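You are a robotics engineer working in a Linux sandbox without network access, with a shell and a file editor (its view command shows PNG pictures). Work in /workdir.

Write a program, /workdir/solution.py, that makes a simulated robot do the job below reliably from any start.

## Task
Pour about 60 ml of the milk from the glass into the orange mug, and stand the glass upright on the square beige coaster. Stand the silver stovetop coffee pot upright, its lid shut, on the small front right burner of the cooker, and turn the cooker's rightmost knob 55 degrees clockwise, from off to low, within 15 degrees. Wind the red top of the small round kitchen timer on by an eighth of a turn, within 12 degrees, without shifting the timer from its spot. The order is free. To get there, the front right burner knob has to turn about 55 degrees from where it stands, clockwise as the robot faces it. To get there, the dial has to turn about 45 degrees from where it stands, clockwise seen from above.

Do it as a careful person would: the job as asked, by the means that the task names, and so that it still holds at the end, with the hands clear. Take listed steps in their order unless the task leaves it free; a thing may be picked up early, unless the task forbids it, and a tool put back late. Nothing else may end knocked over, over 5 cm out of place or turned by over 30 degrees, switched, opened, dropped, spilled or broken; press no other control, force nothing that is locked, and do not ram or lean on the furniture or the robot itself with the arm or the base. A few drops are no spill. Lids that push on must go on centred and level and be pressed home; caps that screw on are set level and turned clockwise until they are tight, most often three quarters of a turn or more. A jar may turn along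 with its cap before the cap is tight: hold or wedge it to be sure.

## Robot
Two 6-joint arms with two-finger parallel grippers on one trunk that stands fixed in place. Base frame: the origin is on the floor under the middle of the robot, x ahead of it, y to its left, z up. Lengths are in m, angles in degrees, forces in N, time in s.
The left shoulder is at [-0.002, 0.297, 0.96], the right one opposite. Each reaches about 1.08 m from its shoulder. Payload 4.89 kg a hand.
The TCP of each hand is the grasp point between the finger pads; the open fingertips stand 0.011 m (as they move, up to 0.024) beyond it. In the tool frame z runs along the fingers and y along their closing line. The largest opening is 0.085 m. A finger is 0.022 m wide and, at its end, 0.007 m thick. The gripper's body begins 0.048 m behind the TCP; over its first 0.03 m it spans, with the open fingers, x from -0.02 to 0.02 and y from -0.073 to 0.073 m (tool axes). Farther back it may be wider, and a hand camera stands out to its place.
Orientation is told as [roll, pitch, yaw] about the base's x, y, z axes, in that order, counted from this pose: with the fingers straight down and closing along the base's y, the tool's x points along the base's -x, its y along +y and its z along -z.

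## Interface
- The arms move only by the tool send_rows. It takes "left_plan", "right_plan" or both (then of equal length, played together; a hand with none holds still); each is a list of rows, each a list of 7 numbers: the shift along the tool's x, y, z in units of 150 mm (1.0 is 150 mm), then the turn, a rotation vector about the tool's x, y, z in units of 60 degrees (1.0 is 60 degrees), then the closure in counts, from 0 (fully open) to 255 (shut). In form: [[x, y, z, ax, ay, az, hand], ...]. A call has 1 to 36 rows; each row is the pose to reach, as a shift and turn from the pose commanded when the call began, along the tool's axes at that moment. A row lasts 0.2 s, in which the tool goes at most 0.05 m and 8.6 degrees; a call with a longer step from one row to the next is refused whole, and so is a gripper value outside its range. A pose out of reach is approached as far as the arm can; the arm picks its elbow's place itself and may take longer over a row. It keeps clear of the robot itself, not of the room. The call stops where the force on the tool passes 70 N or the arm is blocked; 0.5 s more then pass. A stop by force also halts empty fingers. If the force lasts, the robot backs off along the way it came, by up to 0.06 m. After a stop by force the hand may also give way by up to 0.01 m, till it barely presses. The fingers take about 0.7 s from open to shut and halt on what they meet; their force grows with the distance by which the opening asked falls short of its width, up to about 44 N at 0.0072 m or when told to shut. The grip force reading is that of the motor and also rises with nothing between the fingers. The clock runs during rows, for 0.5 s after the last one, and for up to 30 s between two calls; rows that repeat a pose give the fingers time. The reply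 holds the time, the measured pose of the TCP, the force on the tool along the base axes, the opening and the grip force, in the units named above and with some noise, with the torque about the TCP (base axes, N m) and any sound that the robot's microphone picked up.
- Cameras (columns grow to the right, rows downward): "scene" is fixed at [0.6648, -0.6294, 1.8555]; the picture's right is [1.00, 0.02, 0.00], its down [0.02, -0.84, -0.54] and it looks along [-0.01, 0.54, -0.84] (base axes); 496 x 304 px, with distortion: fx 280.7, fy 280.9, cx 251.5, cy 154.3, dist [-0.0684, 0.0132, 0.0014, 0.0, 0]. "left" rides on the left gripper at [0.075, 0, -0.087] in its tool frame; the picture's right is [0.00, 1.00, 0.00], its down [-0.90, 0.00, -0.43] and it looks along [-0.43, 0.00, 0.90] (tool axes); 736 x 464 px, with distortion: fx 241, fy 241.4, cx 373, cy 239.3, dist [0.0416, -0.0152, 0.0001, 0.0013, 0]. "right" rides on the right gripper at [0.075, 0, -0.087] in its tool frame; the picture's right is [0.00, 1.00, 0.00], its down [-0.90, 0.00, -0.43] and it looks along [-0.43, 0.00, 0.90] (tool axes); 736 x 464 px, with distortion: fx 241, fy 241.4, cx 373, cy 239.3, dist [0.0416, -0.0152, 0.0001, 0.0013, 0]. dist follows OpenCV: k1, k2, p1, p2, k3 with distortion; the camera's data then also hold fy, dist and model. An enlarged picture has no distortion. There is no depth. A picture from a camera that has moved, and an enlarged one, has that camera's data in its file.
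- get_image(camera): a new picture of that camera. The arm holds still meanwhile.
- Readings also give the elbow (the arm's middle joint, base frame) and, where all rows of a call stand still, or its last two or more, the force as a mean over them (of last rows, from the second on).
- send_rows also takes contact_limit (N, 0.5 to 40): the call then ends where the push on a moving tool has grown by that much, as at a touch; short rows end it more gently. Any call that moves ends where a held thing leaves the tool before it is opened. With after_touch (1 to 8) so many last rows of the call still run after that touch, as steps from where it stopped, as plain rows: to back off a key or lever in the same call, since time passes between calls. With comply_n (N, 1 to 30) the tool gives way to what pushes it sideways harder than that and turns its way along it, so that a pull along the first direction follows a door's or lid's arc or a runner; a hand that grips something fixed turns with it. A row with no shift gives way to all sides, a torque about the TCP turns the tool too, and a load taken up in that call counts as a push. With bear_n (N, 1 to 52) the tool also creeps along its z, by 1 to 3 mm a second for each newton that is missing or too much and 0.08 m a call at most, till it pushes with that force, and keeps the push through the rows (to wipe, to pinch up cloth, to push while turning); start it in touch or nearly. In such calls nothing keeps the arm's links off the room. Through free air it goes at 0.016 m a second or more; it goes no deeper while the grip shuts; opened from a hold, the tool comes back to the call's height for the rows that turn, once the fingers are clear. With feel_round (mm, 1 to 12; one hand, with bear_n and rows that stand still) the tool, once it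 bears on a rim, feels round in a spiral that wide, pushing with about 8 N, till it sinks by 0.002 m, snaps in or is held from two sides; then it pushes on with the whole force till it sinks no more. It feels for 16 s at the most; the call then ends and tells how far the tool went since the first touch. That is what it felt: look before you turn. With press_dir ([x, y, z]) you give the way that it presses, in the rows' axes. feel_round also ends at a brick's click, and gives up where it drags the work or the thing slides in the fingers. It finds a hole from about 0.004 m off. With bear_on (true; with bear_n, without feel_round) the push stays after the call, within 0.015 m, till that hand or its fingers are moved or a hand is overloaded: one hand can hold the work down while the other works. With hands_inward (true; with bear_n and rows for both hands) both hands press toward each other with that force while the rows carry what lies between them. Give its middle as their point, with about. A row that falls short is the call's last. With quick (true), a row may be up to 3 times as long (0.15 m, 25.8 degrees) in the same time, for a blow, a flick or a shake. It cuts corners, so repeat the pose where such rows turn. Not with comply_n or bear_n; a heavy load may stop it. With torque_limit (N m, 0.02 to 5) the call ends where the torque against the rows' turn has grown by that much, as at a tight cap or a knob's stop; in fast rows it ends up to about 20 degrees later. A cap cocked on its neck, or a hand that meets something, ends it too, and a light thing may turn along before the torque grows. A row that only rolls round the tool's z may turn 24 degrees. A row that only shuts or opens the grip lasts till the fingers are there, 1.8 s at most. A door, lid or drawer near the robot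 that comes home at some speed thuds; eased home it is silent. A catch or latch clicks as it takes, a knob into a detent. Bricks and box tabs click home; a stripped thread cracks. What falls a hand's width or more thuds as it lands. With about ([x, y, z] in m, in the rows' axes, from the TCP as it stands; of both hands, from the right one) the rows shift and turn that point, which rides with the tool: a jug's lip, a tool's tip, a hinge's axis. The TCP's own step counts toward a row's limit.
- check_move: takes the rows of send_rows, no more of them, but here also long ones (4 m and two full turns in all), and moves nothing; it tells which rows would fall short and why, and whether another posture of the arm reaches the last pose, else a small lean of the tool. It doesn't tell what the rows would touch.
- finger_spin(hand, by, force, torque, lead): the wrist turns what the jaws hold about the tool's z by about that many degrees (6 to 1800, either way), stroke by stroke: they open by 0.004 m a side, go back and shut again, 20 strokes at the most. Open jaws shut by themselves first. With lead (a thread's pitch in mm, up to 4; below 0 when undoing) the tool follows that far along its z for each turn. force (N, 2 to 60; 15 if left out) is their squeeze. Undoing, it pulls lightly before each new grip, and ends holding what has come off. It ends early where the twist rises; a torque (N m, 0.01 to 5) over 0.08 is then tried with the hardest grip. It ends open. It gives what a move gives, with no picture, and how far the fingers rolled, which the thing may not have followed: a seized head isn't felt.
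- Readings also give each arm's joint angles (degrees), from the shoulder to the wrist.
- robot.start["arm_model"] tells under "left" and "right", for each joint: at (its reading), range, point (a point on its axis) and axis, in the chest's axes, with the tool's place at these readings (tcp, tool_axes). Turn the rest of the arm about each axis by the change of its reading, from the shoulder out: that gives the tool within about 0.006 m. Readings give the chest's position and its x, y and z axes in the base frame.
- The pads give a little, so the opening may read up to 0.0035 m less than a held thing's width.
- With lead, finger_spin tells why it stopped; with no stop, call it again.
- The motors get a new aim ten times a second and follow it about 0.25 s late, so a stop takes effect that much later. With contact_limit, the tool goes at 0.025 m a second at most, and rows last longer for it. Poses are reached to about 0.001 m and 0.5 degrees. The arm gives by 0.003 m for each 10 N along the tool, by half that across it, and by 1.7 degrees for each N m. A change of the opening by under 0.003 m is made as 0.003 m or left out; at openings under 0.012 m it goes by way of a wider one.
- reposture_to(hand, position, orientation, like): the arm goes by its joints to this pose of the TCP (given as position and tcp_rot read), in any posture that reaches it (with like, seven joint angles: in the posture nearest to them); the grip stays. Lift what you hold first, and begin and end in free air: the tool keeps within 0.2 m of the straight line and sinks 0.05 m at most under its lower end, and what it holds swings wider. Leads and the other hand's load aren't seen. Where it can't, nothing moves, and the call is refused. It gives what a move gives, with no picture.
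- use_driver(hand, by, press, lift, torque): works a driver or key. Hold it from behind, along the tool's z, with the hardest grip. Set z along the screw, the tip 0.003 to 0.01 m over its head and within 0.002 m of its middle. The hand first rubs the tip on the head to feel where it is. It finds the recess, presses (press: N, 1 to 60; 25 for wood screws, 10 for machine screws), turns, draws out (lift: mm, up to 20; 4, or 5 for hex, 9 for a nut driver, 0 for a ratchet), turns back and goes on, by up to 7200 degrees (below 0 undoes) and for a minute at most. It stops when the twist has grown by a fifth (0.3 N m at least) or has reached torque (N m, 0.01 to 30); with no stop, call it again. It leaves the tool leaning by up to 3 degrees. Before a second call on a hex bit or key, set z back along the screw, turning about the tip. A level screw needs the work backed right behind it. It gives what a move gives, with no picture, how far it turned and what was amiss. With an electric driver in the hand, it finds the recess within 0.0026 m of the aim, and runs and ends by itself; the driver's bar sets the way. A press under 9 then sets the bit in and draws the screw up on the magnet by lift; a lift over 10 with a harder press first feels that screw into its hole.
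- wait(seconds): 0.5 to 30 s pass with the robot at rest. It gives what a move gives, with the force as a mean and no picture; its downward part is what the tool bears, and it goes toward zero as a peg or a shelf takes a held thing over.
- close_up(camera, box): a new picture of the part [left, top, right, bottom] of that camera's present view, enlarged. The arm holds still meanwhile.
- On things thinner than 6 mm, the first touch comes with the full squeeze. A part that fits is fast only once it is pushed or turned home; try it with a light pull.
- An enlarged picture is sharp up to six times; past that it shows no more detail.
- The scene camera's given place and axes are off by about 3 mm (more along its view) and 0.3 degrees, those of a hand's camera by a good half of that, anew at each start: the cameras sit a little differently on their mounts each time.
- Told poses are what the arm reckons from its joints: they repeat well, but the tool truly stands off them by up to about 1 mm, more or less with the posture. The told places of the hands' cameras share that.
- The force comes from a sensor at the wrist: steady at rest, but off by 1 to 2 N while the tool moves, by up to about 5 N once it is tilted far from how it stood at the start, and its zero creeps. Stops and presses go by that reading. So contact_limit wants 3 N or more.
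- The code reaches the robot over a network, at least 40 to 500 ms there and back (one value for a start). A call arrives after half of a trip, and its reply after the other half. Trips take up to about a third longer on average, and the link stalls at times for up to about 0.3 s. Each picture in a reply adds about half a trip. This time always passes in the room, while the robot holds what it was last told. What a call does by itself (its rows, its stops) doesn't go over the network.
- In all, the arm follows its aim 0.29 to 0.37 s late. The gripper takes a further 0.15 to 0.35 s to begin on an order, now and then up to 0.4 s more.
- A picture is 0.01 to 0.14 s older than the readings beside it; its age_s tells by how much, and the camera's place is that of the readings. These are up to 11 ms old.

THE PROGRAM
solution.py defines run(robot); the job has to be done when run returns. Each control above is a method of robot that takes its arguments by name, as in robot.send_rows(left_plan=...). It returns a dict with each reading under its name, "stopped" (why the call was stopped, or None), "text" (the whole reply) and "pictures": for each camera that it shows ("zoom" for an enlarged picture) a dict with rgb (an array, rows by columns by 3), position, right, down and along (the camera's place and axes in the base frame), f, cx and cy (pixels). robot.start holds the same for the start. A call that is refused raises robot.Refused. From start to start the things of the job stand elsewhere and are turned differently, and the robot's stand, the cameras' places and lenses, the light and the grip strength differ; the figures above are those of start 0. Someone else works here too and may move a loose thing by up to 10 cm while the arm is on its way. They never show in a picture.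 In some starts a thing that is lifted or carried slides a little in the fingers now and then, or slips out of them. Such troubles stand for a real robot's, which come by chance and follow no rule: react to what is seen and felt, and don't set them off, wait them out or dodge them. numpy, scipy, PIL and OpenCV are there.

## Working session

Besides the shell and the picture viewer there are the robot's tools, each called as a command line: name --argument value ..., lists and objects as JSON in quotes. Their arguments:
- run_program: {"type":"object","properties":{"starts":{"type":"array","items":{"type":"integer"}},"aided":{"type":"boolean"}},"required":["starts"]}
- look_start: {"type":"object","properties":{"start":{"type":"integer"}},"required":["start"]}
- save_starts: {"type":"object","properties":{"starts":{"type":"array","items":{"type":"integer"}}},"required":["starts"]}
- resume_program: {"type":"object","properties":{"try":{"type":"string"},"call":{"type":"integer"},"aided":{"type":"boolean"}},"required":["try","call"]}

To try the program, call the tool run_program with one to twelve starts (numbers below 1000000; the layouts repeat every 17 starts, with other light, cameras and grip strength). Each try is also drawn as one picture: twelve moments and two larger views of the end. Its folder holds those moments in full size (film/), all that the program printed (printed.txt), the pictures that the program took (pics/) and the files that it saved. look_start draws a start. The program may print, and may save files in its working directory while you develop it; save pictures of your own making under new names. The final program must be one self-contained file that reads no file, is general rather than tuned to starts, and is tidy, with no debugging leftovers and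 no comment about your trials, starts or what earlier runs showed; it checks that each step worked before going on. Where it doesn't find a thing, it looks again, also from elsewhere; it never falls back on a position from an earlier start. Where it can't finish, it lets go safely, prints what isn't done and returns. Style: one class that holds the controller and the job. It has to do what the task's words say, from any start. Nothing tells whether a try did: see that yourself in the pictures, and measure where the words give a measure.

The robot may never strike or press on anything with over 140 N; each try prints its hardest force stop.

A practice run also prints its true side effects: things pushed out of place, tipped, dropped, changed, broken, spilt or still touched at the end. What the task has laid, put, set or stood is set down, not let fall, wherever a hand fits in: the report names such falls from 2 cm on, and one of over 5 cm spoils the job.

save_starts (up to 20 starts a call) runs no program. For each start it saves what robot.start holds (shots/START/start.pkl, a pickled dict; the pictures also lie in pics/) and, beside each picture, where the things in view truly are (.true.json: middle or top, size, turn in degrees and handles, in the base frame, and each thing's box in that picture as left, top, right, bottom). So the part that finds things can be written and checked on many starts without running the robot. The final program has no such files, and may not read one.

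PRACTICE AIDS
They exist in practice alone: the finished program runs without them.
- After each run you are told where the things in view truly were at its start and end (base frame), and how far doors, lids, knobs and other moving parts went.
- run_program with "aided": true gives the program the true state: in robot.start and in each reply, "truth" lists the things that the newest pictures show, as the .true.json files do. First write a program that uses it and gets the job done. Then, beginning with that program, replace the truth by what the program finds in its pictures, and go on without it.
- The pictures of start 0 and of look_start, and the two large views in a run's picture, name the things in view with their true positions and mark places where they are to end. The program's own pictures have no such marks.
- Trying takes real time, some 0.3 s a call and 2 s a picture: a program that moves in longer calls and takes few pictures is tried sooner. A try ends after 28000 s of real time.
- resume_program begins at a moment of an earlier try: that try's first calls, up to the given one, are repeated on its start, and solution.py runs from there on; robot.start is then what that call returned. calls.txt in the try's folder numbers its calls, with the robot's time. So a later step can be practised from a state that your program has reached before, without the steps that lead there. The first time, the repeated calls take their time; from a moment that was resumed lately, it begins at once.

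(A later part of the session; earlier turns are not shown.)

```bash
cd /workdir; ls dev; wc -l dev/p_*.py; cat dev/p_head.py dev/p_prof.py dev/p_eye.py
```

```text
base.py
build.sh
ed.py
fake.py
geo.py
kin.py
mont.py
p_ctl.py
p_eye.py
p_head.py
p_job.py
p_prof.py
p_see.py
plan_test.py
stats.py
t_common.py
x_exp1.py
x_log.py
x_pour.py
x_survey.py
x_truth.py
zooms.py
  339 dev/p_ctl.py
  191 dev/p_eye.py
  188 dev/p_head.py
  302 dev/p_job.py
   33 dev/p_prof.py
  212 dev/p_see.py
 1265 total
"""Pour milk, put the coffee pot on the burner, turn the knob to low and wind the timer."""
from contextlib import suppress
from itertools import product

import cv2
import numpy as np
from scipy.ndimage import gaussian_filter1d, maximum_filter
from scipy.spatial.transform import Rotation

AHEAD, LEFT, UP = np.eye(3)
HANDS = ("left", "right")
CAMERAS = (*HANDS, "scene")
FINGERS_DOWN = np.diag([-1.0, 1.0, -1.0])
FINGERS_AHEAD = np.array([[0.0, 0.0, 1.0], [0.0, -1.0, 0.0], [1.0, 0.0, 0.0]])
OPEN = 0.085

# How well a model has to match a picture: to find a thing, and to confirm it. A shift by more than MOVED is a move.
SURE = {"timer": 0.55, "mug": 0.55, "pot": 0.54, "glass": 0.48, "coaster": 0.5, "shaker": 0.42}
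FAINT, MOVED = 0.27, 0.015

# The job.
POUR_ML = 60.0
KNOB_TURN = 55.0
TIMER_TURN = 45.0
LIP_SHORT, LIP_ASIDE = 0.016, 0.01
ROOM_BY_ROUND = (0.012, 0.007, 0.003, 0.003)

# The arm's links.
UPPER_ARM, FOREARM, WRIST_OFFSET, WRIST_LINK, TOOL_LENGTH = 0.425, 0.392, 0.134, 0.1, 0.242

# The furniture, as boxes whose x and y count from the middle of the front right burner.
COUNTER, BURNER_TOP, COOKER_SIDE = 0.91, 0.928, 0.19
FURNITURE = np.array([
    [[-0.14, -2.0, 0.0], [1.0, 2.0, COUNTER]],
    [[-0.24, -0.19, 0.0], [0.45, 0.57, 0.92]],
    [[-0.09, -0.1, 0.0], [0.33, 0.48, BURNER_TOP]],
    [[0.365, -0.195, 0.0], [0.6, 0.575, 1.155]],
    [[0.345, -0.05, 1.025], [0.6, 0.53, 1.075]],
    [[0.44, -2.0, 0.0], [1.0, 2.0, 1.3]],
    [[0.3, -2.0, 1.32], [1.0, 2.0, 2.5]],
    [[-1.0, -2.0, 0.0], [1.0, -0.93, 0.97]],
    [[-1.0, -2.0, 0.0], [1.0, -1.2, 2.5]]])
KNOB_FROM_BURNER = np.array([0.347, -0.12, 0.122])
KNOB_AXES = np.array([UP, LEFT, -AHEAD]).T
WORKTOP_MIDDLE, WORKTOP_REACH = np.array([0.145, -0.44]), np.array([0.285, 0.49])
LOOKOUTS = ([0, 0, 0], [0.12, -0.13, -0.04], [0.12, 0.1, -0.04], [-0.06, -0.06, -0.06])

# The loose things, as upright cylinders (x, y, radius, foot, top); a handle lies along x.
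SOLIDS = {
    "timer": [(0, 0, 0.031, 0, 0.063)],
    "mug": [(0, 0, 0.0415, 0, 0.095), (0.052, 0, 0.011, 0.012, 0.087), (0.068, 0, 0.013, 0.015, 0.084)],
    "pot": [(0, 0, 0.05, 0, 0.025), (0, 0, 0.045, 0.025, 0.125), (0, 0, 0.051, 0.125, 0.158),
            (0, -0.027, 0.011, 0.158, 0.178), (0.062, 0, 0.009, 0.13, 0.152), (0.079, 0, 0.011, 0.085, 0.15)],
    "glass": [(0, 0, 0.034, 0, 0.1)],
    "coaster": [(0, 0, 0.06, 0, 0.007)],
    "shaker": [(0, 0, 0.022, 0, 0.07)]}
GLASS_TOP, GLASS_FLOOR, MUG_TOP, COASTER_TOP = 0.1, 0.009, 0.095, 0.007

# Side grasps, best first: height of the TCP, its distance from the axis, pitch of the fingers, and the width gripped.
GRASPS = {"pot": [(0.084, -0.002, 8, 0.081)],
          "glass": [(0.042, 0.0, 17, 0.0635), (0.048, 0.003, 25, 0.064), (0.068, 0.003, 33, 0.0655)]}
HANDLE_GRIP, HANDLE_WIDTH = np.array([0.077, 0.0, 0.126]), 0.016
DIAL_GRIP, DIAL_WIDTH, KNOB_GAP, KNOB_WIDTH = 0.058, 0.0617, 0.035, 0.0112


def spin(axis, degrees):
    """Rotation matrix, or a stack of them, about an axis."""
    angle = np.radians(np.asarray(degrees, float))[..., None]
    return Rotation.from_rotvec(angle * np.asarray(axis, float)).as_matrix()


def unit(vectors):
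    return vectors / np.linalg.norm(vectors, axis=-1, keepdims=True)


def heading(degrees):
    angle = np.radians(np.asarray(degrees, float))
    return np.stack([np.cos(angle), np.sin(angle), np.zeros_like(angle)], -1)


def frame(position, axes=np.eye(3)):
    """Homogeneous pose, or a stack of them."""
    position, axes = np.asarray(position, float), np.asarray(axes, float)
    pose = np.zeros(np.broadcast_shapes(position.shape[:-1], axes.shape[:-2]) + (4, 4))
    pose[..., :3, :3], pose[..., :3, 3], pose[..., 3, 3] = axes, position, 1.0
    return pose


def shifted(pose, by):
    return frame(pose[..., :3, 3] + by, pose[..., :3, :3])


def backed(pose, by):
    """The pose drawn back along the fingers."""
    return shifted(pose, -by * pose[..., :3, 2])


def apply(pose, points):
    return points @ np.swapaxes(pose[..., :3, :3], -1, -2) + pose[..., None, :3, 3]


def turned(pose, pivot, axis, degrees):
    turn = spin(axis, degrees)
    return frame(pivot - turn @ pivot, turn) @ pose


def apart(first, second):
    """The level distance between two poses."""
    return np.linalg.norm(first[..., :2, 3] - second[..., :2, 3], axis=-1)


def azimuth_of(vector):
    return np.degrees(np.arctan2(vector[..., 1], vector[..., 0]))


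def side_axes(azimuth, pitch):
    """Tool axes with the camera on top and the fingers pointing along the azimuth, pitched down."""
    return spin(UP, azimuth) @ spin([0, 1, 0], pitch) @ FINGERS_AHEAD


def line(start, goal, step=0.04, turn=7.5, eased=False):
    """Poses along the straight way from start (left out) to goal."""
    shift = goal[:3, 3] - start[:3, 3]
    twist = Rotation.from_matrix(start[:3, :3].T @ goal[:3, :3]).as_rotvec()
    rows = max(np.linalg.norm(shift) / step, np.degrees(np.linalg.norm(twist)) / turn)
    count = int(np.ceil(rows * np.pi / 2 + 1 if eased else max(rows, 1)))
    share = np.arange(1, count + 1)[:, None] / count
    if eased:
        share = (1 - np.cos(np.pi * share)) / 2
    return frame(start[:3, 3] + share * shift, start[:3, :3] @ Rotation.from_rotvec(share * twist).as_matrix())


def through(poses, **pace):
    return np.concatenate([line(a, b, **pace) for a, b in zip(poses, poses[1:])])


def inner_radius(height):
    return 0.0266 + 0.05 * height


def outer_radius(height):
    return 0.0288 + 0.047 * height


def milk_at_level(level):
    """Millilitres in the upright glass when the milk stands this high over its foot."""
    low, high = inner_radius(GLASS_FLOOR), inner_radius(level)
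    return 1e6 * np.pi * (level - GLASS_FLOOR) * (low * low + low * high + high * high) / 3


def tilt_that_keeps(millilitres):
    """The tilt at which the glass holds just this much."""
    tilts = np.arange(88.0, 4.0, -0.5)
    slab = (GLASS_TOP - GLASS_FLOOR) / 100
    height = GLASS_FLOOR + slab * (np.arange(100) + 0.5)
    radius = inner_radius(height)
    chord = inner_radius(GLASS_TOP) - (GLASS_TOP - height) / np.tan(np.radians(tilts))[:, None]
    angle = np.arccos(np.clip(chord / radius, -1, 1))
    kept = 1e6 * slab * (radius ** 2 * (angle - np.sin(2 * angle) / 2)).sum(1)
    return float(np.interp(millilitres, kept, tilts))


def hand_balls(gap):
    """The hand as balls (x, y, z, radius) in the tool frame."""
    half, reach = gap / 2, 0.013 * (1 - (gap / OPEN) ** 2)
    balls = [(0.075, 0, -0.097, 0.025), (0.05, 0, -0.122, 0.018), (0, 0, -0.095, 0.038), (0, 0, -0.125, 0.04),
             (-0.036, 0, -0.082, 0.018)]
    for side in (-1, 1):
        balls += [(x, side * (half + 0.004), z + reach, 0.005) for x in (-0.007, 0.007) for z in (0.007, -0.003, -0.013)]
        balls += [(0, side * (half + 0.009), reach - 0.024, 0.013), (0, side * (half + 0.02), reach - 0.039, 0.015),
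                  (0, side * (half / 2 + 0.042), -0.06, 0.015), (0, side * 0.058, -0.083, 0.016)]
        balls += [(x, side * (half / 2 + 0.012), -0.056, 0.011) for x in (-0.01, 0.01)]
    return np.array(balls)


def load_balls(name):
    """A carried thing as small balls on its surface, in its own frame."""
    balls = []
    for x, y, radius, foot, top in SOLIDS[name]:
        for z in np.linspace(foot, top, int((top - foot) / (0.0125 if name == "glass" else 0.03)) + 2):
            if radius < 0.015:
                balls.append([[x, y, z, radius]])
            else:
                ring = heading(np.arange(0, 360, 22.5)) * (outer_radius(z) if name == "glass" else radius)
                balls.append(np.c_[ring + [x, y, z], np.zeros(len(ring))])
    return np.concatenate(balls)




# Round things: whole rims (height, radius), rims seen from the front only, and walls (foot, radius, top, radius).
PROFILES = {
    "glass": ([(0.1, 0.0327)], [(0.0003, 0.0278), (0.0088, 0.0269)],
              [(0.004, 0.0289, 0.098, 0.0336), (0.012, 0.0269, 0.04, 0.0283)]),
    "mug": ([(0.0945, 0.0375), (0.094, 0.041)], [(0.0005, 0.038)], [(0, 0.0383, 0.095, 0.04)]),
    "pot": ([(0.155, 0.049)], [(0.001, 0.048), (0.082, 0.039)],
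            [(0, 0.0485, 0.06, 0.039), (0.066, 0.0402, 0.082, 0.0402), (0.088, 0.0378, 0.15, 0.049)]),
    "timer": ([(0.056, 0.029)], [(0.002, 0.031), (0.0345, 0.031), (0.0495, 0.0305)], [(0, 0.0305, 0.052, 0.0302)]),
    "shaker": ([(0.067, 0.012)], [(0, 0.019), (0.055, 0.014)], [(0, 0.02, 0.034, 0.021), (0.034, 0.021, 0.055, 0.013)])}

# Flat things: circles (x, y, z, radius) and rectangles (x, z, half length, half width).
DRAWINGS = {
    "coaster": ([], [(0, 0.005, 0.047, 0.047)]),
    "cooker": ([(0, -0.001, -0.006, 0.079), (0.229, -0.001, -0.006, 0.096), (0.001, 0.371, -0.006, 0.101),
                (0.229, 0.372, -0.006, 0.079)], []),
    "knob": ([(0, 0, -0.016, 0.02)], [(0, 0, 0.019, 0.0056), (0.011, 0, 0.006, 0.0011)])}

# Where a thing's colour is probed (height, distance from its axis toward the eye), and the least and most redness there.
COLOURS = {"glass": (0.06, 0.01, -1, 0.1), "mug": (0.06, 0.038, 0.25, 0.9), "pot": (0.04, 0.04, -1, 0.2),
           "timer": (0.06, 0.01, 0.7, 3), "coaster": (0.007, 0.035, -0.05, 0.3), "shaker": (0.02, 0, -1, 0.1)}

# Handles: their radius, and the bends of their middle line.
HANDLES = {"mug": (0.0055, [(0.044, 0, 0.08), (0.062, 0, 0.078), (0.072, 0, 0.068), (0.073, 0, 0.05), (0.069, 0, 0.032),
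                            (0.058, 0, 0.022), (0.044, 0, 0.018)]),
           "pot": (0.008, [(0.053, 0, 0.141), (0.074, 0, 0.138), (0.078, 0, 0.122), (0.079, 0, 0.108), (0.079, 0, 0.094)])}

# Edges of one open finger and of the palm, in the tool frame; they tell how a hand's camera sits on its mount.
HAND_EDGES = np.array([
    [[0.0089, 0.0427, 0.0123], [0.0088, 0.0503, 0.0122]], [[0.0065, 0.0426, 0.0118], [-0.0075, 0.0426, 0.0109]],
    [[-0.0099, 0.0426, 0.0073], [-0.0101, 0.0426, -0.0247]], [[0.0068, 0.0561, 0.0018], [0.0069, 0.0561, -0.0202]],
    [[0.0195, 0.0062, -0.0532], [0.0195, 0.0127, -0.0532]], [[0.0176, 0.0005, -0.0538], [0.0194, 0.0054, -0.0535]]])


def prepare(picture, offset, blur=0.9):
    """A picture as a pinhole view, with the camera's place put right, and with a field of its edges."""
    lens = np.array([[picture["f"], 0, picture["cx"]], [0, picture.get("fy", picture["f"]), picture["cy"]], [0, 0, 1]])
    axes = np.array([picture["right"], picture["down"], picture["along"]], float)
    rgb = np.ascontiguousarray(picture["rgb"], np.uint8)
    if "dist" in picture:
        rgb = cv2.undistort(rgb, lens, np.asarray(picture["dist"], float))
    red, green, blue = np.moveaxis(np.log(cv2.GaussianBlur(rgb.astype(np.float32), (0, 0), blur) + 10), -1, 0)
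    shades = np.dstack([(red + green + blue) / 3, red - green, (green - blue) / 2])
    down, across = np.gradient(shades, axis=(0, 1))
    power = (across ** 2 + down ** 2).sum(-1)
    edges = np.dstack([(across ** 2 - down ** 2).sum(-1), 2 * (across * down).sum(-1)])
    edges /= (power + 8 * np.median(power) + 1e-5)[..., None]
    return {"eye": picture["position"] + offset @ axes, "axes": axes, "lens": lens, "shades": shades,
            "usual": np.median(shades[::4, ::4], (0, 1)), "edges": {0: edges}}


def project(view, points):
    local = (points - view["eye"]) @ (view["lens"] @ view["axes"]).T
    return local[..., :2] / np.maximum(local[..., 2:], 1e-3)


def sample(image, pixels):
    """The image's values at the pixels; zero outside it."""
    flat = np.clip(pixels, -9, 4000).reshape(-1, 2).astype(np.float32)
    padded = np.pad(flat, ((0, -len(flat) % 1024), (0, 0))).reshape(-1, 1024, 2)
    values = cv2.remap(image, padded, None, cv2.INTER_LINEAR).reshape(-1, *image.shape[2:])
    return values[:len(flat)].reshape(pixels.shape[:-1] + image.shape[2:])


def edge_match(view, starts, ends, slack):
    """How well short strokes in space lie along edges of the view, over their length; slack is in metres."""
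    depth = max(np.median((starts[..., 0, :] - view["eye"]) @ view["axes"][2]), 0.05)
    blur = int(np.clip(round(0.6 * slack * view["lens"][0, 0] / depth), 1, 12))
    if blur not in view["edges"]:
        view["edges"][blur] = cv2.GaussianBlur(view["edges"][0], (0, 0), blur) * np.float32(np.hypot(1, blur / 3))
    first, last = project(view, starts), project(view, ends)
    field = sample(view["edges"][blur], (first + last) / 2)
    across, down = np.moveaxis(last - first, -1, 0)
    match = field[..., 0] * (down ** 2 - across ** 2) - 2 * field[..., 1] * across * down
    length = np.hypot(across, down) + 1e-6
    return (match / length).sum(-1) / length.sum(-1)


def strokes(corners, count):
    """Lines between pairs of corners, each cut into short strokes."""
    points = np.linspace(corners[..., 0, :], corners[..., 1, :], count + 1, axis=-2)
    shape = points.shape[:-3] + (-1, 3)
    return points[..., :-1, :].reshape(shape), points[..., 1:, :].reshape(shape)


def peaks(score, guess, reach, step, count):
    """The highest local peaks of a score on a grid round a guess: their values, and their scores."""
    counts = np.round(np.divide(reach, step))
    grid = guess + step * np.stack(np.meshgrid(*[np.arange(-n, n + 1) for n in counts], indexing="ij"), -1)
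    flat = grid.reshape(-1, len(guess))
    scores = np.concatenate([score(part, step[0]) for part in np.array_split(flat, len(flat) // 3000 + 1)])
    tops = np.flatnonzero(maximum_filter(scores.reshape(grid.shape[:-1]), 3).ravel() == scores)
    tops = tops[np.argsort(-scores[tops])[:count]]
    return flat[tops], scores[tops]


def best_of(score, guess, reach, step, finest=0.0004):
    """Narrows down on each of the highest peaks of a score: the best values found, and their score."""
    found = []
    for values, best in zip(*peaks(score, guess, reach, np.array(step), 6)):
        fine = np.array(step)
        while fine[0] > finest:
            (values,), (best,) = peaks(score, values, np.minimum(reach, fine), fine / 2.5, 1)
            fine = fine / 2.5
        found.append((values, best))
    return max(found, key=lambda pair: pair[1])


def drawing(name):
    """The edges of a flat thing in its own frame, as strokes."""
    circles, rectangles = DRAWINGS[name]
    loops = [heading(np.arange(0, 361, 12)) * radius + [x, y, z] for x, y, z, radius in circles]
    square = heading(np.degrees(np.arctan(np.linspace(-1, 1, 9))) + np.arange(0, 360, 90)[:, None])
    square /= abs(square).max(-1, keepdims=True)
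    loops += [side * [length, width, 0] + [x, 0, z] for x, z, length, width in rectangles for side in square]
    return np.concatenate([loop[:-1] for loop in loops]), np.concatenate([loop[1:] for loop in loops])


def outline(name, poses, eye):
    """The edges that a thing shows to the eye at each of its poses, as strokes."""
    if name in DRAWINGS:
        return [apply(poses, points) for points in drawing(name)]
    rims, fronts, walls = PROFILES[name]
    local = ((eye - poses[:, :3, 3])[:, None] @ poses[:, :3, :3])[:, 0]
    facing, away = np.degrees(np.arctan2(local[:, 1:2], local[:, :1])), np.hypot(local[:, :1], local[:, 1:2])
    arcs = [heading(facing + np.linspace(0, 360, 25)) * radius + UP * height for height, radius in rims]
    arcs += [heading(facing + np.linspace(-70, 70, 11)) * radius + UP * height for height, radius in fronts]
    for foot, wide, top, narrow in walls:
        share = np.linspace(0, 1, int((top - foot) / 0.008) + 2)[:, None]
        level = wide + (narrow - wide) * (local[:, 2:] - foot) / (top - foot)
        half = np.degrees(np.arccos(np.clip(level / away, -1, 1)))
        arcs += [heading(facing + side * half) * (wide + share * (narrow - wide)) + UP * (foot + share * (top - foot))
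                 for side in (-1, 1)]
    starts, ends = (np.concatenate([arc[:, part] for arc in arcs], 1) for part in (slice(None, -1), slice(1, None)))
    return apply(poses, starts), apply(poses, ends)


def redness(view, points):
    """How much redder than the picture as a whole the points look; nan outside the picture."""
    if "redness" not in view:
        view["redness"] = cv2.blur(view["shades"][..., 1] - view["usual"][1], (3, 3)) + np.float32(9)
    values = sample(view["redness"], project(view, points))
    return np.where(values > 7, values - 9, np.nan)


def lightness(view, points):
    return sample(view["shades"], project(view, points))[..., 0]


def likeness(view, name, poses, slack, coloured=True):
    """How well the view shows the thing at each of the poses: by its outline, and by its colour."""
    match = edge_match(view, *outline(name, poses, view["eye"]), slack)
    if coloured and name in COLOURS:
        height, out, least, most = COLOURS[name]
        around = heading(azimuth_of(view["eye"] - poses[:, None, :3, 3]) + [-40, 0, 40])
        probes = poses[:, None, :3, 3] + height * UP + out * around
        red = np.nan_to_num(redness(view, probes), nan=least)
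        match -= np.clip(np.maximum(least - red, red - most), 0, 0.3).min(1)
        if name == "pot":
            match -= 0.4 * (np.median(lightness(view, probes), 1) < view["usual"][0] - 0.8)
    if name == "coaster":
        square = heading(np.arange(0, 360, 22.5))
        square /= abs(square).max(1, keepdims=True)
        step = lightness(view, apply(poses, square * 0.06)) - lightness(view, apply(poses, square * 0.04 + UP * COASTER_TOP))
        match -= 0.3 - 2 * np.clip(np.where(abs(step) < 1.5, step, 0), -0.15, 0.15).mean(1)
    return np.maximum(match, 0)


def handle_match(view, name, poses):
    """How well the view shows the mug's orange handle, or the pot's black one, at each of the poses."""
    radius, bends = HANDLES[name]
    starts, ends = (apply(poses, points) for points in strokes(np.stack([bends[:-1], bends[1:]], 1), 2))
    middles = (starts + ends) / 2
    rays = middles - view["eye"]
    aside = radius * unit(np.cross(rays, ends - starts))
    edges = sum(edge_match(view, (starts + by)[:, :, None], (ends + by)[:, :, None], 0.003) for by in (aside, -aside))
    if name == "pot":
        around = lightness(view, poses[:1, :3, 3] + heading(np.arange(0, 360, 30)) * 0.06)
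        coloured = lightness(view, middles) < np.median(around) - 0.4
    else:
        coloured = redness(view, middles) > 0.15
    sight = middles - poses[0, :3, 3] - np.linspace(0.01, 0.15, 15)[:, None, None, None] * unit(rays)
    hidden = (np.hypot(sight[..., 0], sight[..., 1]) < 0.042) & (sight[..., 2] < bends[0][2] + 0.015)
    return (np.where(coloured, edges, -0.4) * ~hidden.any(0)).mean(1)


def with_handle(name, views, pose):
    """The pose turned to where the views show the thing's handle best."""
    if name not in HANDLES:
        return pose
    poses = pose @ frame(np.zeros(3), spin(UP, np.arange(360)))
    match = gaussian_filter1d(np.mean([handle_match(view, name, poses) for view in views], 0), 2, mode="wrap")
    return poses[match.argmax()]


def milk_seen(view, pose):
    """The millilitres in the upright glass, from the ring of the milk's surface, and how clear that ring is."""
    heights = np.arange(GLASS_FLOOR + 0.004, 0.085, 0.0003)[:, None, None]
    rings = apply(pose, inner_radius(heights) * heading(np.arange(0, 361, 4)) + heights * UP)
    match = edge_match(view, rings[:, :-1], rings[:, 1:], 0)
    return milk_at_level(heights.ravel()[match.argmax()]), match.max()


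def timer_side(view, pose):
    """The timer's side unrolled, degree by degree: the scale on its top, and the azimuth of its mark (None if hidden)."""
    around = heading(np.arange(360))
    toward = view["eye"] - pose[:3, 3] - 0.031 * around - 0.04 * UP
    facing = (toward * around).sum(1) > 0.15 * np.linalg.norm(toward, axis=1)
    scale = lightness(view, pose[:3, 3] + 0.031 * around + np.linspace(0.037, 0.049, 25)[:, None, None] * UP)
    scale = (scale - gaussian_filter1d(scale, 6, mode="wrap")) * facing
    red = redness(view, pose[:3, 3] + 0.031 * around + np.linspace(0.025, 0.031, 7)[:, None, None] * UP).mean(0)
    red = np.nan_to_num(red - np.maximum(np.roll(red, 8), np.roll(red, -8))) * facing
    return scale, (gaussian_filter1d(red, 2, mode="wrap").argmax() if red.max() > 0.2 else None)


def timer_wound(before, after, expected):
    """The degrees by which the top has turned clockwise on its base between two such sights."""
    turns = np.arange(-10, 71)
    first, second = before[0], np.array([np.roll(after[0], turn, 1) for turn in turns])
    power = (first ** 2 * (second != 0)).sum((1, 2)) * (second ** 2 * (first != 0)).sum((1, 2))
    match = (first * second).sum((1, 2)) / np.sqrt(power + 1e-6) - 0.15 * (abs(turns - expected) > 3)
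    base = 0 if None in (before[1], after[1]) else (before[1] - after[1] + 180) % 360 - 180
    return (turns[match.argmax()] if match.max() > 0.4 else expected) - base
```

```bash
cd /workdir; cat dev/p_ctl.py
```

```text
class KitchenJob:
    """Controller for the two arms, and the job that they do."""

    def __init__(self, robot):
        self.robot = robot
        self.state = robot.start
        self.gap = {hand: OPEN for hand in HANDS}
        self.width = {hand: OPEN for hand in HANDS}
        self.cameras = {}
        self.camera_error = {camera: np.zeros(3) for camera in CAMERAS}
        self.burner = None
        self.things = {}
        self.held = {}
        self.least_room = 0.0
        self.milk, self.milk_at_first = [], None
        self.knob_at = self.wound = 0.0

    # ---------------------------------------------------------------- moving

    def pose(self, hand):
        turn = Rotation.from_euler("xyz", self.state[hand + "_tcp_rot"], degrees=True)
        return frame(self.state[hand + "_position"], turn.as_matrix() @ FINGERS_DOWN)

    def sideways(self, hand):
        """Whether the wrist is in its posture for side grasps, and not in that for grasps from above."""
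        return self.state[hand + "_joint angles"][5] < 0

    def follow(self, hand, poses, **options):
        """Plays the poses, a row each. Returns whether a touch that was asked for ended them."""
        for part in np.array_split(poses, (len(poses) + 35) // 36):
            steps = np.linalg.inv(self.pose(hand)) @ part
            turns = np.degrees(Rotation.from_matrix(steps[:, :3, :3]).as_rotvec())
            closure = np.full(len(steps), round(255 * (1 - self.gap[hand] / OPEN)))
            rows = np.c_[steps[:, :3, 3] / 0.15, turns / 60, closure].tolist()
            self.state = self.robot.send_rows(**{hand + "_plan": rows}, **options)
            if self.state["stopped"] and "contact_limit" in options:
                return True
            if self.state["stopped"]:
                raise RuntimeError(self.state["stopped"])
        return False

    def move(self, hand, *poses, **pace):
        self.follow(hand, through([self.pose(hand), *poses], **pace))

    def feel(self, hand, goal):
        """Creeps to a pose. Returns whether a touch ended the move."""
        return self.follow(hand, line(self.pose(hand), goal, step=0.004), contact_limit=4)

    def set_gap(self, hand, gap):
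        self.gap[hand] = gap
        self.follow(hand, self.pose(hand)[None])

    def grips(self, hand):
        """Whether the fingers are shut on something as wide as was expected."""
        return abs(self.state[hand + "_finger_gap"] - self.width[hand]) < 0.005

    def weigh(self, hand):
        """The downward force on the resting tool."""
        self.state = self.robot.wait(seconds=0.8)
        return -self.state[hand + "_mean force"][2]

    def travel(self, hand, goal):
        """Goes to a pose by a way that is clear of everything known."""
        room, stations = self.route(hand, self.pose(hand), goal, self.sideways(hand))
        if room < min(self.clearance(hand, self.pose(hand)[None], self.sideways(hand))[0] - 0.003, 0):
            raise RuntimeError(f"the {hand} arm has no clear way")
        self.move(hand, *stations, **(dict(step=0.03, turn=7.0, eased=True) if hand in self.held else {}))
        if np.linalg.norm((self.pose(hand) - goal)[:3, 3]) > 0.01:
            raise RuntimeError(f"the {hand} arm fell short")

    @staticmethod
    def rest_pose(hand, sideways):
        """A pose in free air; the one with the fingers down overlooks the worktop."""
        side = 1 if hand == "left" else -1
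        if sideways:
            return frame([0.56, 0.42 * side, 1.24], side_axes(-12 * side, 25))
        return frame([0.45, 0.22 * side - 0.05, 1.3], spin(LEFT, -28) @ FINGERS_DOWN)

    def rest(self, hand, sideways=False):
        """Takes the hand to free air, and there into the wanted posture."""
        here = self.rest_pose(hand, self.sideways(hand))
        if abs(self.pose(hand) - here).max() > 0.02:
            self.travel(hand, here)
        if self.sideways(hand) != sideways:
            goal = self.rest_pose(hand, sideways)
            joints = self.arm(hand, goal[None], sideways)[0][0]
            angles = Rotation.from_matrix(goal[:3, :3] @ FINGERS_DOWN).as_euler("xyz", degrees=True)
            self.state = self.robot.reposture_to(hand=hand, position=goal[:3, 3].tolist(), orientation=angles.tolist(),
                                                 like=np.insert(joints, 2, 0.0).tolist())
            if self.state["stopped"] or self.sideways(hand) != sideways:
                raise RuntimeError(f"the {hand} arm did not change its posture")

    # ------------------------------------------------------- keeping clear

    def arm(self, hand, poses, sideways):
        """For each tool pose: the joint angles, the degrees left to a limit, and the arm as balls."""
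        model = self.robot.start["arm_model"][hand]
        side = 1 if hand == "left" else -1
        base = np.array(model["point"][0]) + self.robot.start["chest position"]
        tool_x, tool_z = poses[:, :3, 0], poses[:, :3, 2]
        wrist = poses[:, :3, 3] - TOOL_LENGTH * tool_z - base
        span = np.hypot(wrist[:, 0], wrist[:, 1])
        pan = azimuth_of(wrist) + side * np.degrees(np.arcsin(np.minimum(WRIST_OFFSET / span, 1)))
        out, inward = heading(pan), heading(pan - 90 * side)
        bend = np.arccos(np.clip((tool_z * inward).sum(1), -1, 1)) * (-1 if sideways else 1)
        dip = np.arctan2(-(tool_z * out).sum(1) * np.sign(bend), -tool_z[:, 2] * np.sign(bend))
        link = np.cos(dip)[:, None] * out - np.sin(dip)[:, None] * UP
        joint = wrist - WRIST_LINK * link
        ahead, above = (joint * out).sum(1), joint[:, 2]
        cosine = (ahead ** 2 + above ** 2 - UPPER_ARM ** 2 - FOREARM ** 2) / (2 * UPPER_ARM * FOREARM)
        flex = np.arccos(np.clip(cosine, -1, 1))
        lean = np.arctan2(ahead, above) - np.arctan2(FOREARM * np.sin(flex), UPPER_ARM + FOREARM * np.cos(flex))
        roll = np.arctan2(side * (np.cross(tool_z, link) * tool_x).sum(1), -(link * tool_x).sum(1))
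        angles = np.c_[-side * pan, np.degrees(np.c_[lean, flex, lean + flex - dip, bend, roll])]
        angles[:, 3] = (angles[:, 3] + 76) % 360 - 76
        low, high = np.delete(model["range"], 2, 0).T
        slack = np.c_[angles - low - 2, high - angles - 2, angles[:, 2] - 8, 74 - abs(abs(angles[:, 4]) - 90),
                      1000 * (span - WRIST_OFFSET - 0.025)].min(1)
        elbow = UPPER_ARM * (np.sin(lean)[:, None] * out + np.cos(lean)[:, None] * UP)
        fore = joint - 0.127 * inward
        links = [(0.138 * inward, elbow + 0.138 * inward, 0.058, 8), (-0.15 * UP + 0 * out, 0 * out, 0.07, 2),
                 (elbow + 0.007 * inward, fore, 0.045, 9), (fore - 0.02 * inward, joint, 0.043, 4),
                 (joint, wrist + 0.015 * link, 0.043, 4), (wrist - 0.02 * tool_z, wrist + 0.09 * tool_z, 0.042, 4)]
        centres = np.concatenate([np.linspace(a, b, count, axis=1) for a, b, _, count in links], 1) + base
        return angles, slack, centres, np.concatenate([[radius] * count for _, _, radius, count in links])

    def body(self, hand, poses, sideways, gap):
        """Arm and hand as balls, and the room that is left to the arm's own limits and links."""
        _, slack, arm, arm_radii = self.arm(hand, poses, sideways)
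        fingers = hand_balls(gap)
        centres = np.concatenate([arm, apply(poses, fingers[:, :3])], 1)
        radii = np.r_[arm_radii, fingers[:, 3]]
        room = 0.002 * slack
        for first, second in ((slice(0, 10), slice(23, 35)), (slice(10, 22), slice(31, 33))):
            between = np.linalg.norm(centres[:, first, None] - centres[:, None, second], axis=-1)
            room = np.minimum(room, (between - radii[first, None] - radii[second]).min((1, 2)))
        return centres, radii, room

    def standing(self):
        carried = [name for name, _ in self.held.values()]
        return [name for name in self.things if name not in carried]

    def solids(self, names):
        """The named things as rows of (x, y, radius, foot, top) in the base frame."""
        rows = [np.zeros((0, 5))]
        for name in names:
            parts, pose = np.array(SOLIDS[name], float), self.things[name]
            rows.append(np.c_[apply(pose, parts[:, :3] * [1, 1, 0])[:, :2], parts[:, 2], parts[:, 3:] + pose[2, 3]])
        return np.concatenate(rows)

    @staticmethod
    def from_solids(centres, radii, solids):
        least = np.ones(len(centres))
        for x, y, radius, foot, top in solids:
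            beside = np.hypot(centres[..., 0] - x, centres[..., 1] - y) - radius
            over = np.maximum(centres[..., 2] - top, foot - centres[..., 2])
            between = np.hypot(np.maximum(beside, 0), np.maximum(over, 0)) + np.minimum(np.maximum(beside, over), 0)
            least = np.minimum(least, (between - radii).min(1))
        return least

    def from_furniture(self, centres, radii, boxes):
        least = np.ones(len(centres))
        for low, high in boxes + self.burner * [1, 1, 0]:
            outside = np.maximum(low - centres, centres - high)
            between = np.linalg.norm(np.maximum(outside, 0), axis=-1) + np.minimum(outside.max(-1), 0)
            least = np.minimum(least, (between - radii).min(1))
        return least

    def clearance(self, hand, poses, sideways, load=None, gap=None, ignore=(), handles=True, landing=False, at_panel=False):
        """The room left round the arm at each pose, in metres.

        load is a thing's name and its pose in the tool frame; a gap stands for an empty hand. Of the things in ignore
        only the handles count. landing lets the load meet its support, at_panel the fingers the cooker's panel.
        """
        if gap is None:
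            gap = self.state[hand + "_finger_gap"] if hand in self.held or not load else 0.07
            load = load or self.held.get(hand)
        centres, radii, room = self.body(hand, poses, sideways, gap)
        names = [name for name in self.standing() if not (load and name == load[0])]
        parts = [self.solids([name])[[handles and part[0] > 0 for part in SOLIDS[name]]] for name in names if name in ignore]
        names = [name for name in names if name not in ignore]
        room = np.minimum(room, self.from_solids(centres, radii, np.concatenate([self.solids(names), *parts])))
        boxes = np.delete(FURNITURE, [3, 4], 0) if at_panel else FURNITURE
        room = np.minimum(room, self.from_furniture(centres, radii, boxes))
        other = HANDS[hand == "left"]
        there, sizes, _ = self.body(other, self.pose(other)[None], self.sideways(other), OPEN)
        between = np.linalg.norm(centres[:, 6::2, None] - there[0, 6::2], axis=-1)
        room = np.minimum(room, (between - radii[6::2, None] - sizes[6::2]).min((1, 2)) - 0.02)
        if load:
            balls = load_balls(load[0])
            centres = apply(poses @ load[1], balls[:, :3])
            solids = self.solids([name for name in names if not (landing and name == "coaster")])
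            room = np.minimum(room, self.from_solids(centres, balls[:, 3], solids))
            room = np.minimum(room, self.from_furniture(centres, balls[:, 3], FURNITURE[3 if landing else 0:]))
        return room

    def route(self, hand, start, goal, sideways, **how):
        """The lowest way between two poses that gains good room soon after its ends: its least room, and its stations."""
        ends = self.clearance(hand, np.array([start, goal]), sideways, **how) - 0.002
        ways = [[goal]]
        for height in np.arange(0.08, 0.38, 0.02):
            if COUNTER + height > min(start[2, 3], goal[2, 3]):
                first, last = (shifted(pose, UP * max(COUNTER + height - pose[2, 3], 0)) for pose in (start, goal))
                ways.append([first, last, goal])
        for way in ways[:0:-3]:
            middle = line(way[0], way[1], step=0.01)
            middle = middle[len(middle) // 2]
            detours = shifted(middle, 0.1 * AHEAD), shifted(middle, -0.1 * AHEAD), turned(middle, middle[:3, 3], UP, 180)
            ways += [[way[0], detour, *way[1:]] for detour in detours]
        best = (-np.inf, -1.0, None)
        for way in ways:
            poses = through([start, *way], step=0.02)
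            room = self.clearance(hand, poses, sideways, **how)
            away = apart(poses[:, None], np.array([start, goal]))
            spare = (room - np.minimum((ends + 0.3 * away).min(1), 0.022)).min()
            if spare > best[0]:
                best = (spare, room.min(), way)
            if spare >= 0:
                break
        return best[1:]

    # -------------------------------------------------------------- planning

    def choose(self, hand, sideways, entries, rooms, costs, what, start=None, **how):
        """The index of the roomiest cheap candidate whose entry pose can be got to."""
        if start is None:
            start = self.pose(hand) if self.sideways(hand) == sideways else self.rest_pose(hand, sideways)
        order = np.argsort(np.exp(-np.clip(rooms, -0.05, 1) / 0.012) + costs)
        for index in order[rooms[order] > self.least_room][:10]:
            if self.route(hand, start, entries[index], sideways, **how)[0] > 0.002:
                return index
        raise RuntimeError(f"there is no room to {what}")

    def bearing(self, hand, point):
        """The azimuth in which the arm reaches most easily for a point."""
        return azimuth_of(point - self.robot.start["arm_model"][hand]["point"][0])

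    def plan_grasp(self, hand, name, height, out, pitch, handles=True):
        """The best tool pose for a kind of side grasp, in the thing's own frame."""
        thing, turns = self.things[name], np.arange(-85, 86, 5.0)
        azimuths = self.bearing(hand, thing[:3, 3]) - azimuth_of(thing[:3, 0]) + turns
        grasps = frame(height * UP - out * heading(azimuths), side_axes(azimuths, pitch))
        rooms = [self.clearance(hand, backed(thing @ grasps, by), True, gap=OPEN, ignore=[name], handles=handles)
                 for by in (0, 0.025, 0.05, 0.08, 0.12)]
        return grasps[self.choose(hand, True, backed(thing @ grasps, 0.12), np.min(rooms, 0), 0.0015 * abs(turns),
                                  f"take the {name}", gap=OPEN)]

    def plan_swing(self, hand, carrier):
        """A grasp of the pot's handle from above, and the turn after which the carrier's hand can get at the pot's waist."""
        pot, grasp = self.things["pot"], frame(HANDLE_GRIP, spin(UP, 180) @ FINGERS_DOWN)
        fingers = azimuth_of(self.plan_grasp(carrier, "pot", *GRASPS["pot"][0][:3], handles=False)[:3, 2])
        turns, rooms = (fingers + np.arange(-60, 61, 30) + 180) % 360 - 180, []
        for turn in turns:
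            poses = turned(pot @ grasp, pot[:3, 3], UP, np.linspace(0, turn, 13))
            ends = np.concatenate([backed(poses[[0, -1]], by) for by in (0, 0.06, 0.12)])
            rooms.append(min(self.clearance(hand, poses, False, ("pot", np.linalg.inv(grasp)), HANDLE_WIDTH, landing=True).min(),
                             self.clearance(hand, ends, False, gap=OPEN, ignore=["pot"], handles=False).min()))
        entries = np.array([backed(pot @ grasp, 0.12)] * len(turns))
        return grasp, turns[self.choose(hand, False, entries, np.array(rooms), 0.005 * abs(turns), "turn the pot", gap=OPEN)]

    def plan_set_down(self, hand, load, spot, start):
        """The best tool pose for standing the load on a spot."""
        poses = frame(spot, spin(UP, np.arange(0, 360, 5.0))) @ np.linalg.inv(load[1])
        off = abs((azimuth_of(poses[:, :3, 2]) - self.bearing(hand, spot) + 180) % 360 - 180)
        poses, off = poses[off < 95], off[off < 95]
        rooms = [self.clearance(hand, shifted(poses, UP * by), True, load, landing=True) for by in (0, 0.03)]
        rooms += [self.clearance(hand, backed(poses, by), True, gap=OPEN, ignore=[load[0]], handles=False)
                  for by in (0, 0.06, 0.12)]
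        return poses[self.choose(hand, True, shifted(poses, UP * 0.025), np.min(rooms, 0), 0.0015 * off,
                                 f"set down the {load[0]}", start, load=load)]

    def pour_poses(self, grip, azimuth, towards, tilts, onset):
        """Tool poses that bring the glass to the mug and tip it toward an azimuth, its lip as low as it can be.

        Also returns how far the lip has to be raised at the onset of the flow for glass and hand to clear everything.
        """
        way, held, steps = heading(towards), np.linalg.inv(grip), np.arange(0, 101, 2.5)
        upright = spin(UP, azimuth - azimuth_of(held[:3, 2]))
        lip = upright.T @ way * outer_radius(GLASS_TOP) + UP * GLASS_TOP

        def poses(spots, angles):
            axes = spin(np.cross(UP, way), angles) @ upright
            return frame(spots - axes @ lip, axes) @ held

        short = LIP_SHORT + 0.1 * np.clip(1 - steps / (onset - 12), 0, 1)
        aside = LIP_ASIDE * np.sin(np.radians(towards - azimuth)) ** 7 * np.cross(UP, way)
        spots = self.things["mug"][:3, 3] + UP * (MUG_TOP + 0.012) - short[:, None] * way + aside
        glass = load_balls("glass")
        balls = np.r_[np.c_[apply(grip, glass[:, :3]), glass[:, 3]], hand_balls(0.064)]
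        centres, lift = apply(poses(spots, steps), balls[:, :3]), 0.025 * (steps < 10)
        for name in set(self.standing()) - {"glass", "coaster"}:
            keep = balls[:, 3] + (0.008 if name == "mug" else 0.02)
            for x, y, radius, _, top in self.solids([name]):
                beside = np.maximum(np.hypot(centres[..., 0] - x, centres[..., 1] - y) - radius, 0)
                need = top + np.sqrt(np.maximum(keep ** 2 - beside ** 2, 0)) - centres[..., 2]
                lift = np.maximum(lift, np.where(beside < keep, need, 0).max(1))
        lift = np.maximum.accumulate(lift[::-1])[::-1]
        spots = np.column_stack([np.interp(tilts, steps, column) for column in (spots + lift[:, None] * UP).T])
        return poses(spots, tilts), np.interp(onset, steps, lift)

    def plan_pour(self, hand, grip, onset, end, start):
        """The best tool azimuth and direction for pouring."""
        easy = self.bearing(hand, self.things["mug"][:3, 3])
        turns, sides = (grid.ravel() for grid in np.meshgrid(np.arange(-40, 41, 10.0), np.r_[40:91:10, -90:-39:10]))
        options = np.c_[easy + turns, easy + turns + sides]
        plans = [self.pour_poses(grip, *option, np.linspace(0, end, 8), onset) for option in options]
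        poses, lifts = (np.array(part) for part in zip(*plans))
        rooms = self.clearance(hand, poses.reshape(-1, 4, 4), True, ("glass", grip), ignore=["mug"], handles=False)
        rooms = np.minimum(rooms.reshape(len(options), -1).min(1), 0.05 - lifts)
        costs = 0.001 * abs(turns) + 25 * lifts + 0.002 * abs(sides)
        return options[self.choose(hand, True, poses[:, 0], rooms, costs, "pour", start, load=("glass", grip))]

    @staticmethod
    def knob_pose(knob, pitch, turn):
        """The tool pose that holds the knob's bar when that has turned so far."""
        axes = side_axes(0, pitch)
        back = 0.024 + 0.011 * np.tan(np.radians(pitch))
        return turned(frame(knob + 0.0105 * AHEAD - back * axes[:, 2], axes), knob, AHEAD, turn)

    def plan_knob(self, hand, knob):
        """The best pitch of the fingers for turning the knob."""
        pitches = np.arange(0, 33, 8.0)
        poses = np.array([self.knob_pose(knob, pitch, np.arange(0, 61, 15)) for pitch in pitches])
        rooms = np.array([self.clearance(hand, np.r_[turning, backed(turning, 0.06)], True, gap=KNOB_GAP, at_panel=True).min()
                          for turning in poses])
        return pitches[self.choose(hand, True, backed(poses[:, 0], 0.06), rooms, 0.008 * pitches, "turn the knob", gap=KNOB_GAP)]

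    def dial_pose(self, yaw):
        return frame(self.things["timer"][:3, 3] + DIAL_GRIP * UP, spin(UP, yaw) @ FINGERS_DOWN)

    def plan_dial(self, hand, wanted, turn):
        """The yaw of the hand, near the wanted one, from which it can turn the timer's top."""
        yaws = np.arange(-180, 180, 10.0)
        rooms = [self.clearance(hand, backed(self.dial_pose(yaws - turn * share), by), False, gap=OPEN, ignore=["timer"])
                 for share in (0, 0.25, 0.5, 0.75, 1) for by in (0, 0.08)]
        return yaws[self.choose(hand, False, backed(self.dial_pose(yaws), 0.08), np.min(rooms, 0), 0.006 * abs((yaws - wanted + 180) % 360 - 180),
                                "wind the timer", gap=OPEN)]
```

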